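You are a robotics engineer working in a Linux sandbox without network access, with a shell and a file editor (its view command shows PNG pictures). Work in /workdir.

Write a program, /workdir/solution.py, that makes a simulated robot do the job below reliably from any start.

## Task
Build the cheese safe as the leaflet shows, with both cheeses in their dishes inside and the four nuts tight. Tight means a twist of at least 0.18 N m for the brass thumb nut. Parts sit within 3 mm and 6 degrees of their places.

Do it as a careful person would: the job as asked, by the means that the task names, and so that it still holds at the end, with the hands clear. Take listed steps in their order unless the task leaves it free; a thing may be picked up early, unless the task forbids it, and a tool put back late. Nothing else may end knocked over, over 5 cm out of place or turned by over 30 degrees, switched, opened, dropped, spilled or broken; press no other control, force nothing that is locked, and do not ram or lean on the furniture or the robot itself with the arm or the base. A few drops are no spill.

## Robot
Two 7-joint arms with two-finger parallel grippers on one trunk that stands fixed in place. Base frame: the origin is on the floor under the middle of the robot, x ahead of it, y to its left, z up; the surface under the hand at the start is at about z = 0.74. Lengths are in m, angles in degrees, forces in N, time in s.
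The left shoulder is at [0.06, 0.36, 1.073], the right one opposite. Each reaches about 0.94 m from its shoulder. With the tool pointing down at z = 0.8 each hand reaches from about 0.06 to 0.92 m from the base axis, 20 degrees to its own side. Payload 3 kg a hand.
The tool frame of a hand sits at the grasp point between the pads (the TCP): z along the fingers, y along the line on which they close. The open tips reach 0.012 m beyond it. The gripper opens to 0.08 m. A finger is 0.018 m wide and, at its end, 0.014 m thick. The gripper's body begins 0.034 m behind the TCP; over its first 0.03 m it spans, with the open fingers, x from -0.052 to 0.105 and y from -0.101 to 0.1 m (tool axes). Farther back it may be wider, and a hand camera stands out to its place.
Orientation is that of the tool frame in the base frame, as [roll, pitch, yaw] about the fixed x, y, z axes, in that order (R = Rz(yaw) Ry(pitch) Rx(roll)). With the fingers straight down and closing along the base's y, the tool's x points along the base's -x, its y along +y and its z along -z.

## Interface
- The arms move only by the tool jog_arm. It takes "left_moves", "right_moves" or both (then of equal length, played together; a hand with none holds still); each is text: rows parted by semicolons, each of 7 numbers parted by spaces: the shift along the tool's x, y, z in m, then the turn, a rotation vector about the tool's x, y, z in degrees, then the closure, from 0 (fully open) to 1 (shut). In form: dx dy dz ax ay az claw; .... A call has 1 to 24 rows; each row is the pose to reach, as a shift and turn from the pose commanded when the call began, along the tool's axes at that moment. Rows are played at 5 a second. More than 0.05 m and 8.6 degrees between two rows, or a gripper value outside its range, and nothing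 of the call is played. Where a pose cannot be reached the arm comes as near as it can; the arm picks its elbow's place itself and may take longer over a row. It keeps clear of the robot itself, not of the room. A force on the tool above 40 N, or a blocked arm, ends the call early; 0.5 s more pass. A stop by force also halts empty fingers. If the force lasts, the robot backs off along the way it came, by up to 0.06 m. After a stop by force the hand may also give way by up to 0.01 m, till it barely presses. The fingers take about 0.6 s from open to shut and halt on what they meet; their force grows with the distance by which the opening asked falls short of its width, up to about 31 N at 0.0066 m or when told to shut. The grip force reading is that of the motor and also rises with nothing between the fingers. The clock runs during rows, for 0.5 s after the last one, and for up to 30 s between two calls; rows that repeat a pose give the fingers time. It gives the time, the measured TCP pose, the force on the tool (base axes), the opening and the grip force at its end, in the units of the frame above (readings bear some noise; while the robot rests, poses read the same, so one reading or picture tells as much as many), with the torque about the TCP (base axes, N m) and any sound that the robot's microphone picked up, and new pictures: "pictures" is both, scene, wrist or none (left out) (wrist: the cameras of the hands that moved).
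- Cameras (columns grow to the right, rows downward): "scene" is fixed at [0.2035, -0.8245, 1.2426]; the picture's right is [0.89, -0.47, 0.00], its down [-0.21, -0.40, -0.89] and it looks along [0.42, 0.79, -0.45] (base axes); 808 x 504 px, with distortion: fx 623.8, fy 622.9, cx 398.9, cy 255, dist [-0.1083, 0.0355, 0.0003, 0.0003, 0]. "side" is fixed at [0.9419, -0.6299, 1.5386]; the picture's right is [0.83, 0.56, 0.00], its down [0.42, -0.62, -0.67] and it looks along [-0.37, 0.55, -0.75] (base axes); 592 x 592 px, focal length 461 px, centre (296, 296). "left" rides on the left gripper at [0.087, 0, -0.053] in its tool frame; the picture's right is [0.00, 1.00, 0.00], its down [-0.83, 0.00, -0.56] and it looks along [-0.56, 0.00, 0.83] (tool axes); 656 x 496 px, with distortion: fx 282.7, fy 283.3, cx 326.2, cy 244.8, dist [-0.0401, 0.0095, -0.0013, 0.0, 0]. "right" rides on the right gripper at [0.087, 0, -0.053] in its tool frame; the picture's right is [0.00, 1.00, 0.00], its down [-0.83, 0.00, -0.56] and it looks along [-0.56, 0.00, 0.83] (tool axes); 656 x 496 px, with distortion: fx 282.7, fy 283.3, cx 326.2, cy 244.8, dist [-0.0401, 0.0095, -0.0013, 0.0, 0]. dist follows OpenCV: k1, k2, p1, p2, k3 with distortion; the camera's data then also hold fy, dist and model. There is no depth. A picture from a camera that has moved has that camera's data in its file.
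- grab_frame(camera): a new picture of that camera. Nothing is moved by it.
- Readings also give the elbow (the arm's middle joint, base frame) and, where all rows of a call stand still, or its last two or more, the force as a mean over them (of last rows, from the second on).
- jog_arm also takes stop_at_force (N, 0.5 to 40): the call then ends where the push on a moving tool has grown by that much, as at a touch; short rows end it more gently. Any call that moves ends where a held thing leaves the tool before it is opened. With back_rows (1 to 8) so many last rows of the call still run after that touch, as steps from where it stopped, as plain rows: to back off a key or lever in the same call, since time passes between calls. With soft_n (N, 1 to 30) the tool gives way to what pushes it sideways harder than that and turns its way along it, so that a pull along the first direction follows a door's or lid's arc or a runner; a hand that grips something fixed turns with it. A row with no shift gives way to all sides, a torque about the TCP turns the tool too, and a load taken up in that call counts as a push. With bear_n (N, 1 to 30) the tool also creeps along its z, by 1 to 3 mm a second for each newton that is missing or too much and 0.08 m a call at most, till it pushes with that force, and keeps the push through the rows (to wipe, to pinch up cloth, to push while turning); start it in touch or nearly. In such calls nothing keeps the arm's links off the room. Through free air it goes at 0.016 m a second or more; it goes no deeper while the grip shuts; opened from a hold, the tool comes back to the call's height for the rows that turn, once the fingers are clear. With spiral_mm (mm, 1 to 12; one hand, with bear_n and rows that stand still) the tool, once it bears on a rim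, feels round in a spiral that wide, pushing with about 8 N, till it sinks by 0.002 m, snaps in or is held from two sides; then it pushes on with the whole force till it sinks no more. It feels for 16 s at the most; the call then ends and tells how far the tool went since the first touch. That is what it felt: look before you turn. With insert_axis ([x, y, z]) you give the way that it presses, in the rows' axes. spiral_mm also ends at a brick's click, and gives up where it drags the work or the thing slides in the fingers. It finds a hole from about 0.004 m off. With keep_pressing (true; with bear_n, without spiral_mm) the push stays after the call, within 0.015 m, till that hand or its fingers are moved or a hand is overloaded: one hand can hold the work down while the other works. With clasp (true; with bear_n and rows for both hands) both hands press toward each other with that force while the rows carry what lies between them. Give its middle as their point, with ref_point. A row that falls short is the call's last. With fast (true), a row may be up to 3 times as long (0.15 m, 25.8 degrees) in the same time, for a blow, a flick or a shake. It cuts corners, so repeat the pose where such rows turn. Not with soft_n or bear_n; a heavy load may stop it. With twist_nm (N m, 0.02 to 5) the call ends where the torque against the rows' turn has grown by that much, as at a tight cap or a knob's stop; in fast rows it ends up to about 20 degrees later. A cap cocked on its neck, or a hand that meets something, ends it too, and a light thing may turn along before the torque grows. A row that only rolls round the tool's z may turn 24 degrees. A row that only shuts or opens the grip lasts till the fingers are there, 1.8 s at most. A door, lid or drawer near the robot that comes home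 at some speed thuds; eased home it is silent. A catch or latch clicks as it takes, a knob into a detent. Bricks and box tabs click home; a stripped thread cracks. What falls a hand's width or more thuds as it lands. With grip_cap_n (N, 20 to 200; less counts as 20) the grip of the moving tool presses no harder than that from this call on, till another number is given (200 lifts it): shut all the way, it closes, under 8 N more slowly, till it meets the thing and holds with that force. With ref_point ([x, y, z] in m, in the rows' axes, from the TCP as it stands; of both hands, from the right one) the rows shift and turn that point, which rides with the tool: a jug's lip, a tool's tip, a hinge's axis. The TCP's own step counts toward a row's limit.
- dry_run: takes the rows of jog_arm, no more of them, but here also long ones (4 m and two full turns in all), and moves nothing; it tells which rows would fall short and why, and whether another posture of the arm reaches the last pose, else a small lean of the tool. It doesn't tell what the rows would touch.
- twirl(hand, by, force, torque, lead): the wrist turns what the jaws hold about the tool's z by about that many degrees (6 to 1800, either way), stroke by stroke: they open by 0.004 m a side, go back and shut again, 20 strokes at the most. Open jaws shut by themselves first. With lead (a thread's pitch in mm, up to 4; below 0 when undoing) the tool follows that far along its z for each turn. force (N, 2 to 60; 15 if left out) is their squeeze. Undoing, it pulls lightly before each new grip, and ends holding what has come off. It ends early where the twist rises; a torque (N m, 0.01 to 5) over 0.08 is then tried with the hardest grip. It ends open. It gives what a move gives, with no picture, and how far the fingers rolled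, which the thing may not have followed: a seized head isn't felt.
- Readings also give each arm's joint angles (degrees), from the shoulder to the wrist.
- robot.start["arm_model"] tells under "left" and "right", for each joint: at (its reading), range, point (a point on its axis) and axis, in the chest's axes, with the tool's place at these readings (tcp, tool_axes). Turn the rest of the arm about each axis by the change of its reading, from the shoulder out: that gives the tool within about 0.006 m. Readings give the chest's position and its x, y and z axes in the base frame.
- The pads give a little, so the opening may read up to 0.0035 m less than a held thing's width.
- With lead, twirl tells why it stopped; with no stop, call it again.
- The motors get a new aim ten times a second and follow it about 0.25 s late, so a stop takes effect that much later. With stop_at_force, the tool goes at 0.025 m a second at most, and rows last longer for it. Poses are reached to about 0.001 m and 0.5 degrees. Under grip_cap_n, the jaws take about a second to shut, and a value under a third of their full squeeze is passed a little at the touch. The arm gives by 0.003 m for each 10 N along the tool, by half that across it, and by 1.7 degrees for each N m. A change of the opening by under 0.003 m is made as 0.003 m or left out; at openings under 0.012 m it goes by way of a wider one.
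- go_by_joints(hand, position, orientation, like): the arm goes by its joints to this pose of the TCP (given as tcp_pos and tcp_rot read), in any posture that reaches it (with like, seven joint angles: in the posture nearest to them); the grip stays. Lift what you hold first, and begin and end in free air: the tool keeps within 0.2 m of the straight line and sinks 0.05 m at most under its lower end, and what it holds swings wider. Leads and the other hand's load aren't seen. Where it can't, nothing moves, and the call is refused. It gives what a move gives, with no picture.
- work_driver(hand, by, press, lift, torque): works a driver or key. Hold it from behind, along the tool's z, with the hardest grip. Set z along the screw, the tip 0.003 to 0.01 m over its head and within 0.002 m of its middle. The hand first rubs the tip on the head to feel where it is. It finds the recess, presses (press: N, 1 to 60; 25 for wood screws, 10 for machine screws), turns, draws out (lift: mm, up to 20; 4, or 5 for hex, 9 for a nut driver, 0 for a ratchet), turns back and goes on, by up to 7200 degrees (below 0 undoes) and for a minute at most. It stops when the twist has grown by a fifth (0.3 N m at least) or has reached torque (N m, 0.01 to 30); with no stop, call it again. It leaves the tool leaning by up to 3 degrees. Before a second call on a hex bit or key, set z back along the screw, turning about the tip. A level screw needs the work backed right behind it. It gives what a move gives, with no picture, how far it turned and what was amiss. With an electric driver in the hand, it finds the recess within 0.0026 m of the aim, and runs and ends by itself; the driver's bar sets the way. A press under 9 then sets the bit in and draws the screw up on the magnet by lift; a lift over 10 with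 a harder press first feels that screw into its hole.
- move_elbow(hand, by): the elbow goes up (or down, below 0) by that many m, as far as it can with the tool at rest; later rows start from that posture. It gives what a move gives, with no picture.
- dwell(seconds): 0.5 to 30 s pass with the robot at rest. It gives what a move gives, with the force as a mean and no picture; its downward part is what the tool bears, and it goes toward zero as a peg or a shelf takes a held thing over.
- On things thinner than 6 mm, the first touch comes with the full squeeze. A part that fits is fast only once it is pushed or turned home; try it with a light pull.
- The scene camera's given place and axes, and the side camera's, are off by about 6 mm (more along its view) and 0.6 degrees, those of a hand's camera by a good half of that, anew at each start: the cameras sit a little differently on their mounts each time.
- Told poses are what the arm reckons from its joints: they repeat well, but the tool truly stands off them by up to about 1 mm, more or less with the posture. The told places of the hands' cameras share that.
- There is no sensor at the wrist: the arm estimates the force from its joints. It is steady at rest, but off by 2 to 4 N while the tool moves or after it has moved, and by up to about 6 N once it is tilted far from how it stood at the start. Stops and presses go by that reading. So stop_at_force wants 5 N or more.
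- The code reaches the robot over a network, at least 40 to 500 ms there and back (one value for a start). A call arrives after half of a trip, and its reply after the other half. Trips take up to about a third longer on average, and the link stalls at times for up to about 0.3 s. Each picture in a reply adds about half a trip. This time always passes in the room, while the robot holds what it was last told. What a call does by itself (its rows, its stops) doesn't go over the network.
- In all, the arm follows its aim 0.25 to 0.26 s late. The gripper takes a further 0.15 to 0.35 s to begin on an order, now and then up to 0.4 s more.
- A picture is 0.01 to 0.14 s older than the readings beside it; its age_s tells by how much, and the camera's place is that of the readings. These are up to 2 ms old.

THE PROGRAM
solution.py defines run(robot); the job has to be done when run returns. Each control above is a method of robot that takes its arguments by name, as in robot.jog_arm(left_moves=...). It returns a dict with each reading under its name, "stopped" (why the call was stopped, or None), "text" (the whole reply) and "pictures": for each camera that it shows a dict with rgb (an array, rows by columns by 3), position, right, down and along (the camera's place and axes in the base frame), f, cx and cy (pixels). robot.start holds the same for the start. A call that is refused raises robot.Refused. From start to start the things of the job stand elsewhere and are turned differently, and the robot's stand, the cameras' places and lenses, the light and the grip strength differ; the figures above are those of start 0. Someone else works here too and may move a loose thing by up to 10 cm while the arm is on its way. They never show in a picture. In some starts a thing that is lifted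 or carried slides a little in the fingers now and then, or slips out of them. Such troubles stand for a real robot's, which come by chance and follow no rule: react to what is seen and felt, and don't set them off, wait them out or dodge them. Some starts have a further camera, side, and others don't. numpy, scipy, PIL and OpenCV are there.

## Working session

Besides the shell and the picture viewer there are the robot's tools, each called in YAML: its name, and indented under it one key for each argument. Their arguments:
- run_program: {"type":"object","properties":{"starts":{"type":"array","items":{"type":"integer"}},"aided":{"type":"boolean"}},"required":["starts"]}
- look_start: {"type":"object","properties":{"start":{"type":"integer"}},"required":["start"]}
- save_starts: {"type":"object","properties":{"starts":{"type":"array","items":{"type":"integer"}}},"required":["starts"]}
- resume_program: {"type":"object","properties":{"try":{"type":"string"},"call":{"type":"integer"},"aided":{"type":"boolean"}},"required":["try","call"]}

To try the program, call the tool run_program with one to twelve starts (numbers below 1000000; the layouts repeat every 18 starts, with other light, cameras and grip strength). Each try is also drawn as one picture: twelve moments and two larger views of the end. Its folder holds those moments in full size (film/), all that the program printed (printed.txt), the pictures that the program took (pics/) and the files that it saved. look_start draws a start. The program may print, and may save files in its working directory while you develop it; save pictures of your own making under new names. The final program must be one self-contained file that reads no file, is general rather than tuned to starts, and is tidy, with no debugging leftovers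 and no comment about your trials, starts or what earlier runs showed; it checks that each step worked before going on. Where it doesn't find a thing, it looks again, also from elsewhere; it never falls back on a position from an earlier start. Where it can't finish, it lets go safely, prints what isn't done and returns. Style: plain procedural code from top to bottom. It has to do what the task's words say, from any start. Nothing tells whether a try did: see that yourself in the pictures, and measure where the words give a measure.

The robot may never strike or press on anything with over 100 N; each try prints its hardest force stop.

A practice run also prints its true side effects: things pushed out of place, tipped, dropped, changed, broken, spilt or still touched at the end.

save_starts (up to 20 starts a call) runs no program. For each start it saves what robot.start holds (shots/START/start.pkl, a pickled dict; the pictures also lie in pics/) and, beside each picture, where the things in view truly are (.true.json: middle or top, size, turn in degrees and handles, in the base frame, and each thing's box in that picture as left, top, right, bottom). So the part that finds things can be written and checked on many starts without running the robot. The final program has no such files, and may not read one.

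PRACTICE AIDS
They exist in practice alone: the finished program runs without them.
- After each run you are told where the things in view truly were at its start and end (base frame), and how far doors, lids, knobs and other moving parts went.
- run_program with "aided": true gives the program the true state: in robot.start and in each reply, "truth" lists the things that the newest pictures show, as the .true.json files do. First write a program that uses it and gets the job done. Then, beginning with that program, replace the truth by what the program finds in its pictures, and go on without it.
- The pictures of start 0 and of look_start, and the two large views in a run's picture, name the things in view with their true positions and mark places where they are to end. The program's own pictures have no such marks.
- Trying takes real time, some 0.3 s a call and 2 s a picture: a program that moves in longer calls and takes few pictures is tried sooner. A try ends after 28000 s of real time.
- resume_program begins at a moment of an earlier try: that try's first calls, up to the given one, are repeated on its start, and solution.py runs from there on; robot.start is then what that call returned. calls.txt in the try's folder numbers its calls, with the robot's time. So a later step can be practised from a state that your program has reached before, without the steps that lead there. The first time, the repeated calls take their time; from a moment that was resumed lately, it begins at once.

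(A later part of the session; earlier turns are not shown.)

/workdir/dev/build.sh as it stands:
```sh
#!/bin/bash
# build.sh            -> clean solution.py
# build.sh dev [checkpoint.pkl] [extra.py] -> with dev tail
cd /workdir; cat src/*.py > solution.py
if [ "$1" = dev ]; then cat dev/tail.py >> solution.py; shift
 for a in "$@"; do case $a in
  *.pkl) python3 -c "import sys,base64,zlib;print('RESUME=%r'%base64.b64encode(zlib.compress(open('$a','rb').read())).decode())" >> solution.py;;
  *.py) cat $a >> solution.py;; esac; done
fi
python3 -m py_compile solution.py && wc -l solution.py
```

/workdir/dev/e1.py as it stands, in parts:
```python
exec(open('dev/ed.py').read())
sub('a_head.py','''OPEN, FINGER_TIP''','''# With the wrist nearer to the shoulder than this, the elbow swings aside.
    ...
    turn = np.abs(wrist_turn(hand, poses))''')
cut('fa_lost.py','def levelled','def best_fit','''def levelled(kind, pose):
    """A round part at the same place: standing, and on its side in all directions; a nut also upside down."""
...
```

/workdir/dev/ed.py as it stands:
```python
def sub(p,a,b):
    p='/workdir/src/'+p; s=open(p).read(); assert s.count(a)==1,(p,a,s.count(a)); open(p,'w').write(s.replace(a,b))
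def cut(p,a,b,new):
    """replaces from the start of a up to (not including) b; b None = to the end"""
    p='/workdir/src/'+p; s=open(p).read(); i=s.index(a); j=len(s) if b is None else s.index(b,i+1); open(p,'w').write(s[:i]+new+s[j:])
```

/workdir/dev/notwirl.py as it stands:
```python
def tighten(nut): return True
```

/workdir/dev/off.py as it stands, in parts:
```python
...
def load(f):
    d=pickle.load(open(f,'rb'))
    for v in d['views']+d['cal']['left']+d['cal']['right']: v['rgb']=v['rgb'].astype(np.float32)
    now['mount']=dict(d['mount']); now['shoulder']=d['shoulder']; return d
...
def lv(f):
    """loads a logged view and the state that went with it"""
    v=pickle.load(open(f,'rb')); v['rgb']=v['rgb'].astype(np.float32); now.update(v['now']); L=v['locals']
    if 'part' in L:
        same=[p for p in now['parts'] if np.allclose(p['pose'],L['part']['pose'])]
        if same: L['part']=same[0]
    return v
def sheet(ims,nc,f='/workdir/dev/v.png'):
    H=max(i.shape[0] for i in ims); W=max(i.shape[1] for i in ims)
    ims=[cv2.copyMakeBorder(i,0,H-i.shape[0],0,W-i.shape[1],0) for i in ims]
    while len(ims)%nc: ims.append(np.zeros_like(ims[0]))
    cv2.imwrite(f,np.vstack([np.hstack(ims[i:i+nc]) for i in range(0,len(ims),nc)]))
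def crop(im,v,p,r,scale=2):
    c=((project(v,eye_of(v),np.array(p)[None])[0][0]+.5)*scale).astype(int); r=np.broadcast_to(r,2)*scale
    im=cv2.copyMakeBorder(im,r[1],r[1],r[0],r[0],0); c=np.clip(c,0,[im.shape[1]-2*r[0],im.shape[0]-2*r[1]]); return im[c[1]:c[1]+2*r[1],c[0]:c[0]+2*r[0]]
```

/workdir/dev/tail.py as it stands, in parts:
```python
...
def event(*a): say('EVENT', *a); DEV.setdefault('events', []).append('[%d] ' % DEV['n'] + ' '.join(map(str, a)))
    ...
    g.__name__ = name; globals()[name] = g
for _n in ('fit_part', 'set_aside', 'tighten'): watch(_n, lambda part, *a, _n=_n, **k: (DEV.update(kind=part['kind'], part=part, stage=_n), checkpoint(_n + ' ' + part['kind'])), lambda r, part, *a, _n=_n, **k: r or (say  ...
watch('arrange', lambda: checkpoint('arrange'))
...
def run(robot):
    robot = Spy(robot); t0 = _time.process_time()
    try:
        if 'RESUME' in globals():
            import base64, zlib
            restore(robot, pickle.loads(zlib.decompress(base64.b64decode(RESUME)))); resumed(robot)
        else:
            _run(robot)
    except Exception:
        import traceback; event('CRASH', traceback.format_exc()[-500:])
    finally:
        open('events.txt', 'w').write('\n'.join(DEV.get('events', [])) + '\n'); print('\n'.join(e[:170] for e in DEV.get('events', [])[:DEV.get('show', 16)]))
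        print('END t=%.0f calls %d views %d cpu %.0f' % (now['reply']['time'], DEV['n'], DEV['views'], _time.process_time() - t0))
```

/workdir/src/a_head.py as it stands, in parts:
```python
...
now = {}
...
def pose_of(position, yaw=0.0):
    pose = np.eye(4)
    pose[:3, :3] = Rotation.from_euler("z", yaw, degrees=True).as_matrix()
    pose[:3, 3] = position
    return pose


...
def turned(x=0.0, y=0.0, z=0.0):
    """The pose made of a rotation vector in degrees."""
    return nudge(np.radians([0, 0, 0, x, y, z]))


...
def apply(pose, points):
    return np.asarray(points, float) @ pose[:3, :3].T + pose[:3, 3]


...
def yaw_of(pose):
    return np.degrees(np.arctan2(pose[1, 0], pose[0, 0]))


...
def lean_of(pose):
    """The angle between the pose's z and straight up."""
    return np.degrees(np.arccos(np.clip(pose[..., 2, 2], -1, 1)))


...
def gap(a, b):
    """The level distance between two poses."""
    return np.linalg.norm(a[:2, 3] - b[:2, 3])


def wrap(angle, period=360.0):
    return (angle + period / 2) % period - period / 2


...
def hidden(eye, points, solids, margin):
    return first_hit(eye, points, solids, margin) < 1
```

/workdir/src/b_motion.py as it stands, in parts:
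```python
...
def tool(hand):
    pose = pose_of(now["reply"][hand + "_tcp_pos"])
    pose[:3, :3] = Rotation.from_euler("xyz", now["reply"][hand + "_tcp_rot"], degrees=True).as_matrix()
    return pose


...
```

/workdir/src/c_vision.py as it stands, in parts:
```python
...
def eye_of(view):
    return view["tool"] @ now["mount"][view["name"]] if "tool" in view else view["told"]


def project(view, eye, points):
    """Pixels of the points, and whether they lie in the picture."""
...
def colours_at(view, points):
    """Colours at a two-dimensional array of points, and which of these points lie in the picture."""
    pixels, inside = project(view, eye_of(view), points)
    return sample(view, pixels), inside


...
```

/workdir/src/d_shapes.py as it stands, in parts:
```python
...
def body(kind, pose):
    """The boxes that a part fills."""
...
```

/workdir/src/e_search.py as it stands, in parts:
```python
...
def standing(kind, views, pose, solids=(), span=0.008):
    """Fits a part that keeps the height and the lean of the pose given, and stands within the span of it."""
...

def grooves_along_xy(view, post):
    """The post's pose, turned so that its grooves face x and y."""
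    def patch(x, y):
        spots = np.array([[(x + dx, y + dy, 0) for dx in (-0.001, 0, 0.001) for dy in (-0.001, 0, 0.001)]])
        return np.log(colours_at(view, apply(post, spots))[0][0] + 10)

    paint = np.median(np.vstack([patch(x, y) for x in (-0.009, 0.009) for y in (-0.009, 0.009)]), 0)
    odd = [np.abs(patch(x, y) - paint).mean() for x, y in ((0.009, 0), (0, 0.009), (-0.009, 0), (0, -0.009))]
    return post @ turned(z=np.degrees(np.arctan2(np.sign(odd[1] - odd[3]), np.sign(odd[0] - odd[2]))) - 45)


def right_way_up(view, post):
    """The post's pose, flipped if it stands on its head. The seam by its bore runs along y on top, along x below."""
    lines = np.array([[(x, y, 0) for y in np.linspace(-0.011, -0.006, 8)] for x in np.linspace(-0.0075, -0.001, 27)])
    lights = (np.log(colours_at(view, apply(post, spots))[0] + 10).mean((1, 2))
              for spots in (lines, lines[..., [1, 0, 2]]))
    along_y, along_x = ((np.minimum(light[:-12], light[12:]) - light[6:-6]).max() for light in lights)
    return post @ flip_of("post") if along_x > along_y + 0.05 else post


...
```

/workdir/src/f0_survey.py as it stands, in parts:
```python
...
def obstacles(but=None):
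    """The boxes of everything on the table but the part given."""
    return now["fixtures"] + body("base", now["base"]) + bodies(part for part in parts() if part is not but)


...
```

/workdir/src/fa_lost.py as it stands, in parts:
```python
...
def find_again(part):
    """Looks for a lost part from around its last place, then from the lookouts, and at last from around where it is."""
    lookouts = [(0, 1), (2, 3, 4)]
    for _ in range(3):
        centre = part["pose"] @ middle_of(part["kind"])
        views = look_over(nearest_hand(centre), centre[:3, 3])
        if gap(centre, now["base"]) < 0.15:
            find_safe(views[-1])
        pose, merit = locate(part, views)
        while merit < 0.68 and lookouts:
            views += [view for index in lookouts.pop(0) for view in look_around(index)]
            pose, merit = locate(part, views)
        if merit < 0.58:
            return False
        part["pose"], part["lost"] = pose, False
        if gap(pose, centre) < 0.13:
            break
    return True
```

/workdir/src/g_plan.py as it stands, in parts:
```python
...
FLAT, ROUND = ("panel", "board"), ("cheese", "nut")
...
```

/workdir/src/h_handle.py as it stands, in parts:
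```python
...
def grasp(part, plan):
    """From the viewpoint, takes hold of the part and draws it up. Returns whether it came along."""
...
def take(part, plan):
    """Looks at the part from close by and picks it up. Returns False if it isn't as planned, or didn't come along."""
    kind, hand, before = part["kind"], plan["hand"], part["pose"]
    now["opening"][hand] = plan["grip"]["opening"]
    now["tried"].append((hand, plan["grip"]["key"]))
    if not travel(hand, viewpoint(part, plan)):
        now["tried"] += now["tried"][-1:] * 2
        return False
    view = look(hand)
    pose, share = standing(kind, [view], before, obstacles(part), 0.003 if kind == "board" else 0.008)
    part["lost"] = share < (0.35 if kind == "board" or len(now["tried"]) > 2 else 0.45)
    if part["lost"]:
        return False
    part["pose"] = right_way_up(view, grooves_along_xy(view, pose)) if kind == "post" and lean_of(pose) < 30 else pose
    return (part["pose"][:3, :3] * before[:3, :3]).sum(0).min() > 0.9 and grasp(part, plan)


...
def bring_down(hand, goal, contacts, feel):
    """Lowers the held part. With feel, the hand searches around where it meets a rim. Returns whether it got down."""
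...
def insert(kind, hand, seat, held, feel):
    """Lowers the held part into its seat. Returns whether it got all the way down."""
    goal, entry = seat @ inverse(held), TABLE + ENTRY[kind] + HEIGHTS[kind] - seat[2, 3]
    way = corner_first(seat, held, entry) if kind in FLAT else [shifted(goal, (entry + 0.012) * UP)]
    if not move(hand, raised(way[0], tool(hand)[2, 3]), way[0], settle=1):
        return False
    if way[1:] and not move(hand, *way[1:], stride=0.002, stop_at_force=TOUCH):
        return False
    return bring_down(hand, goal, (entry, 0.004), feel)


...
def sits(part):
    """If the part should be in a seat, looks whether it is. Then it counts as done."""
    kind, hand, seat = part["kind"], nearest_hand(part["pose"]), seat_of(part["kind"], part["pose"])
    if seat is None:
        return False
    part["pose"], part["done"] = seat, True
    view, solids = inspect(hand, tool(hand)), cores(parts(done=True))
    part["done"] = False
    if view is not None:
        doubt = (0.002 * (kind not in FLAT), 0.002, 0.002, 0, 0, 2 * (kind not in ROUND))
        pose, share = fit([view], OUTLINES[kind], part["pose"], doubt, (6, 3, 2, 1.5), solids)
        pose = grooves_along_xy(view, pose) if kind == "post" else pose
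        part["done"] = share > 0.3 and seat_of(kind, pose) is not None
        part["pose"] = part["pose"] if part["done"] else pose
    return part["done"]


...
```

```bash
cd /workdir && export OMP_NUM_THREADS=1 && python3 - <<'E'
exec(open('dev/off.py').read())
ims=[]
for n in (123,125,127,131):
    v=lv('runs/035_start602/v%03d.pkl'%n); p=pose_of((0.4595,0.1430,0.8612),-160)
    p=standing('post',[v],p)[0]
    im=cv2.resize((255*(np.clip(v['rgb'][:,:,::-1],0,255)/255.)**0.6).astype(np.uint8),None,fx=8,fy=8,interpolation=cv2.INTER_CUBIC)
    for x,y in ((0.009, 0), (0, 0.009), (-0.009, 0), (0, -0.009)):
        u=project(v,eye_of(v),apply(p,[(x,y,0)]))[0][0]; cv2.circle(im,tuple(((u+.5)*8).astype(int).tolist()),3,(0,0,255),-1)
    ims.append(crop(im,v,p[:3,3],25,8)); print(n,yaw_of(grooves_along_xy(v,p)))
sheet(ims,4)
E
```

```text
123 110.61014120250135
125 -159.22711779623262
127 110.8471010142502
131 -159.28713998157022
```

View /workdir/dev/v.png

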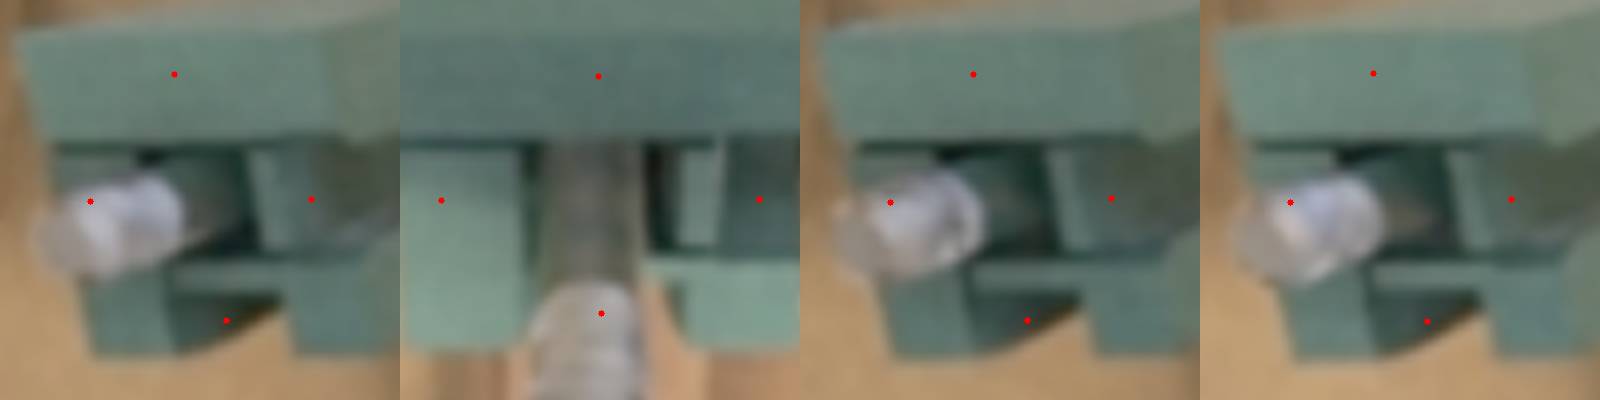

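```bash
cd /workdir && export OMP_NUM_THREADS=1 && python3 - <<'E'
exec(open('dev/ed.py').read())
cut('e_search.py','def grooves_along_xy(','def right_way_up(','''def grooves_along_xy(views, post):
    """The post's pose, turned so that its grooves face x and y. A side that a rod hides is taken to be as it was."""
    patch = np.array(list(itertools.product((-0.001, 0, 0.001), (-0.001, 0, 0.001), [0])))
    sides = 0.009 * np.array([(1, 0, 0), (0, 1, 0), (-1, 0, 0), (0, -1, 0)])
    votes = np.zeros(2)
    for view in views:
        middles, corners = (np.log(colours_at(view, apply(post, spots[:, None] + patch))[0] + 10)
                            for spots in (sides, sides + np.roll(sides, 1, 0)))
        odd = np.abs(middles - np.median(corners, (0, 1))).mean((1, 2))
        shown = ~hidden(eye_of(view)[:3, 3], apply(post, sides), body("base", now["base"])[1:], 0.002)
        votes += (odd[:2] - odd[2:]) * shown[:2] * shown[2:]
    x, y = np.where(votes < 0, -1, 1)
    return post @ turned(z=np.degrees(np.arctan2(y, x)) - 45)


''')
sub('h_handle.py','''    part["pose"] = right_way_up(view, grooves_along_xy(view, pose)) if kind == "post" and lean_of(pose) < 30 else pose
''','''    part["pose"] = right_way_up(view, grooves_along_xy([view], pose)) if kind == "post" and lean_of(pose) < 30 else pose
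''')
sub('h_handle.py','grooves_along_xy(view, pose) if kind','grooves_along_xy([view], pose) if kind')
sub('fa_lost.py','''        part["pose"], part["lost"] = pose, False
''','''        part["pose"], part["lost"] = grooves_along_xy(views[:3], pose) if part["kind"] == "post" else pose, False
''')
sub('h_handle.py','''    return bring_down(hand, goal, (entry, 0.004), feel)
''','''    return bring_down(hand, goal, (entry, 0.004), feel) or kind in FLAT and tool(hand)[2, 3] - goal[2, 3] < 0.006
''')
E
cat > dev/z13.py <<'E'
exec(open('dev/off.py').read())
bad=n=0; hid=0
for D in sorted(glob.glob('runs/035_*')):
    for f in sorted(glob.glob(D+'/v*.pkl')):
        d=pickle.load(open(f,'rb'))
        if d['caller'] not in('sits','take') or d['locals'].get('kind')!='post': continue
        v=lv(f); p=v['locals']['part']['pose']
        if lean_of(p)>20: continue
        p,s=standing('post',[v],p,[])
        q=grooves_along_xy([v],p); r=right_way_up(v,q)
        n+=1
        t=round(wrap(yaw_of(q)-yaw_of(p)))
        print(D[-3:],f[-7:-4],d['caller'][0],t,'FLIP' if lean_of(r)>90 else '',end=' | ')
    print()
E
timeout 570 python3 dev/z13.py
```

```text
600 106 t 0  | 600 120 s 0 FLIP | 600 122 t -90  | 600 126 t 0  | 600 140 s 0  | 600 142 t -180  | 600 144 t 0  | 600 201 t -180  | 600 203 t 0  | 600 219 t 0  | 600 233 s 0  | 600 235 t -180  | 600 237 t 0  | 600 254 t 0  | 600 268 s 0  | 
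601 078 t 0  | 601 092 s 0 FLIP | 601 094 t -90  | 601 096 t 0  | 601 110 s 0  | 601 112 t -180  | 601 114 t 0  | 601 128 s 0  | 601 130 t -180  | 601 132 t 0  | 601 146 s 0  | 
602 073 t 0  | 602 087 s 0  | 602 089 t -90  | 602 091 t 0  | 602 105 s 0  | 602 107 t -180  | 602 109 t 0  | 602 123 s 0  | 602 125 t 90  | 602 127 s 0  | 602 129 t 90  | 602 131 s 0  | 602 134 t -180  | 602 136 t 0  | 602 150 s 0  | 
603 153 t 0  | 603 167 s 0  | 603 169 t -90  | 603 173 t 0  | 603 187 s 0  | 603 189 t -90 FLIP | 603 191 t 0  | 603 205 s 0  | 603 207 t -180  | 603 209 t 0  | 603 223 s 0  | 
604 104 t 0  | 604 118 s 0  | 604 120 t -90  | 604 122 t 0  | 604 136 s 0  | 604 138 t -180  | 604 140 t 0  | 604 154 s 0  | 604 156 t -180  | 604 158 t 0  | 604 175 t 0  | 604 190 s 0  | 
605 066 t 0  | 605 080 s 0  | 605 082 t -90  | 605 084 t 0  | 605 098 s 0  | 605 100 t -180  | 605 102 t 0  | 605 118 t 0  | 605 132 s 0  | 605 134 t -180  | 605 136 t 0  | 605 151 s 0  | 
606 076 t 0  | 606 090 s 0  | 606 092 t -90  | 606 094 t 0  | 606 108 s 0  | 606 110 t -180  | 606 112 t 0  | 606 126 s 0  | 606 128 t -180  | 606 130 t 0  | 606 144 s 0  | 
607 093 t 0  | 607 107 s 0  | 607 109 t -90  | 607 111 t 0  | 607 125 s 0  | 607 127 t -180  | 607 129 t 0  | 607 143 s 0  | 607 145 t -180  | 607 147 t 0  | 607 162 s 0  | 
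608 102 t 0  | 608 116 s 0  | 608 118 t -90  | 608 120 t 0  | 608 141 s 0  | 608 143 t -180  | 608 145 t 0  | 608 159 s 0  | 608 161 t -180  | 608 163 t 0  | 608 178 s 0  | 
```

```bash
cd /workdir && export OMP_NUM_THREADS=1 && sed -n '/^\[187\]/,/^\[192\]/p' runs/035_start603/log.txt | cut -c1-170 | head -12; cat > dev/z14.py <<'E'
exec(open('dev/off.py').read())
out=[]
for D in sorted(glob.glob('runs/03[345]_*')):
    for f in sorted(glob.glob(D+'/v*.pkl')):
        if not 60<int(f[-7:-4])<380: continue
        d=pickle.load(open(f,'rb'))
        if d['caller']!='take' or d['locals'].get('kind')!='post': continue
        v=lv(f); part=v['locals']['part']; p=part['pose']
        if lean_of(p)>20: continue
        p,s=standing('post',[v],p,obstacles(part))
        post=grooves_along_xy([v],p)
        lines = np.array([[(x, y, 0) for y in np.linspace(-0.011, -0.006, 8)] for x in np.linspace(-0.0075, -0.001, 27)])
        lights = (np.log(colours_at(v, apply(post, spots))[0] + 10).mean((1, 2)) for spots in (lines, lines[..., [1, 0, 2]]))
        along_y, along_x = ((np.minimum(light[:-12], light[12:]) - light[6:-6]).max() for light in lights)
        out.append((round(float(along_x-along_y),2),D[-3:],f[-7:-4],gap(p,part['home'])<0.005))
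print(len(out)); print([o for o in sorted(out)[::-1][:25]]); print([o for o in sorted(out) if not o[3]])
E
timeout 570 python3 dev/z14.py | sed 's/np.True_/H/g; s/np.False_/-/g'
```

```text
[187]    fit find_safe/safe_outline share 0.76 d [-0.2 -0.  -0.8] rot [0. 0. 0.] at [558.7  67.8 739.2]
[187]    fit sits/post_outline share 0.80 d [-0.2 -0.  -0.8] rot [ 0.   0.  -0.5] at [499.9 -32.4 860.4]
[187] CHECKPOINT fit_part post t=440
[187]   plan post left 180 0 (180, 0) 3.0 tool tilt 0 -> 0 target [617.3 167.9 861.2] lean 0
[189]    fit standing/<lambda> share 0.69 d [-0.3  0.   0. ] rot [ 0.   0.  -1.1] at [428.9 357.7 852. ]
[189]   plan post left 0 0 (0, 0) 2.8 tool tilt 0 -> 0 target [458.6 126.3 861.2] lean 0
[191]    fit standing/<lambda> share 0.77 d [-0.2  0.   0. ] rot [ 0.   0.  -2.5] at [428.7 357.7 852. ]
[198]    fit <genexpr>/<lambda> share 0.75 d [-1.3  0.1  0.2] rot [0.4 0.1 0.1] at [ 550.4   86.3 1006.9]
[198]    fit <genexpr>/<lambda> share 0.75 d [-0.4  0.1  0.3] rot [0.4 0.2 0.1] at [ 550.4   86.2 1006.8]
[198]    fit find_safe/safe_outline share 0.77 d [ 0.1 -0.4 -0.5] rot [ 0.   0.  -0.1] at [559.   68.  739.5]
[201]   insert post True [ 0.1 -0.1 -0.6] [-1.1  0.3  3.8]
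[205]    fit find_safe/safe_outline share 0.75 d [-0.5  0.2 -1. ] rot [ 0.   0.  -0.1] at [557.9  68.5 739. ]
184
[(0.71, '514', '208', -), (0.39, '511', '194', -), (0.38, '512', '263', -), (0.19, '512', '304', -), (0.04, '512', '195', -), (-0.14, '511', '237', -), (-0.19, '606', '094', H), (-0.21, '600', '122', H), (-0.21, '512', '352', -), (-0.21, '503', '111', H), (-0.22, '606', '076', H), (-0.22, '513', '150', H), (-0.22, '502', '113', H), (-0.23, '511', '239', -), (-0.23, '505', '278', -), (-0.23, '503', '147', H), (-0.24, '512', '135', H), (-0.24, '503', '165', H), (-0.24, '503', '149', H), (-0.25, '600', '219', -), (-0.26, '514', '257', -), (-0.26, '513', '134', H), (-0.27, '606', '092', H), (-0.27, '600', '144', H), (-0.27, '513', '225', H)]
[(-0.55, '505', '280', -), (-0.48, '514', '338', -), (-0.48, '600', '203', -), (-0.47, '602', '125', -), (-0.41, '512', '191', -), (-0.41, '602', '129', -), (-0.37, '514', '261', -), (-0.35, '512', '354', -), (-0.32, '512', '187', -), (-0.3, '515', '188', -), (-0.29, '600', '201', -), (-0.26, '514', '257', -), (-0.25, '600', '219', -), (-0.23, '505', '278', -), (-0.23, '511', '239', -), (-0.21, '512', '352', -), (-0.14, '511', '237', -), (0.04, '512', '195', -), (0.19, '512', '304', -), (0.38, '512', '263', -), (0.39, '511', '194', -), (0.71, '514', '208', -)]
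```

```bash
cd /workdir && python3 - <<'E'
exec(open('dev/ed.py').read())
sub('h_handle.py','''    part["pose"] = right_way_up(view, grooves_along_xy([view], pose)) if kind == "post" and lean_of(pose) < 30 else pose
    return (part["pose"][:3, :3] * before[:3, :3]).sum(0).min() > 0.9 and grasp(part, plan)
''','''    if kind == "post" and lean_of(pose) < 30:
        pose = grooves_along_xy([view], pose)
        pose = right_way_up(view, pose) if gap(pose, part["home"]) > 0.005 else pose
    part["pose"] = pose
    return (pose[:3, :3] * before[:3, :3]).sum(0).min() > 0.9 and grasp(part, plan)
''')
s=open('dev/tail.py').read().replace("lambda r, part, *a, _n=_n, **k: r or (say if _n == 'tighten' else event)(_n, part['kind'], 'FAILED'))","lambda r, part, *a, _n=_n, **k: (r is not None if _n == 'tighten' else r) or event(_n, part['kind'], 'FAILED'))").replace("DEV.get('show', 16)","DEV.get('show', 6)")
open('dev/tail.py','w').write(s)
E
awk 'length > 120 {print FILENAME":"FNR": "length": "$0}' src/*.py; echo 'def tighten(nut): return 1' > dev/notwirl.py; dev/build.sh dev
```

```text
src/h_handle.py:400: 121:     """Screws down a nut on its rod. Returns how far the fingers rolled till the full twist, or None if it isn't down."""
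2191 solution.py
```

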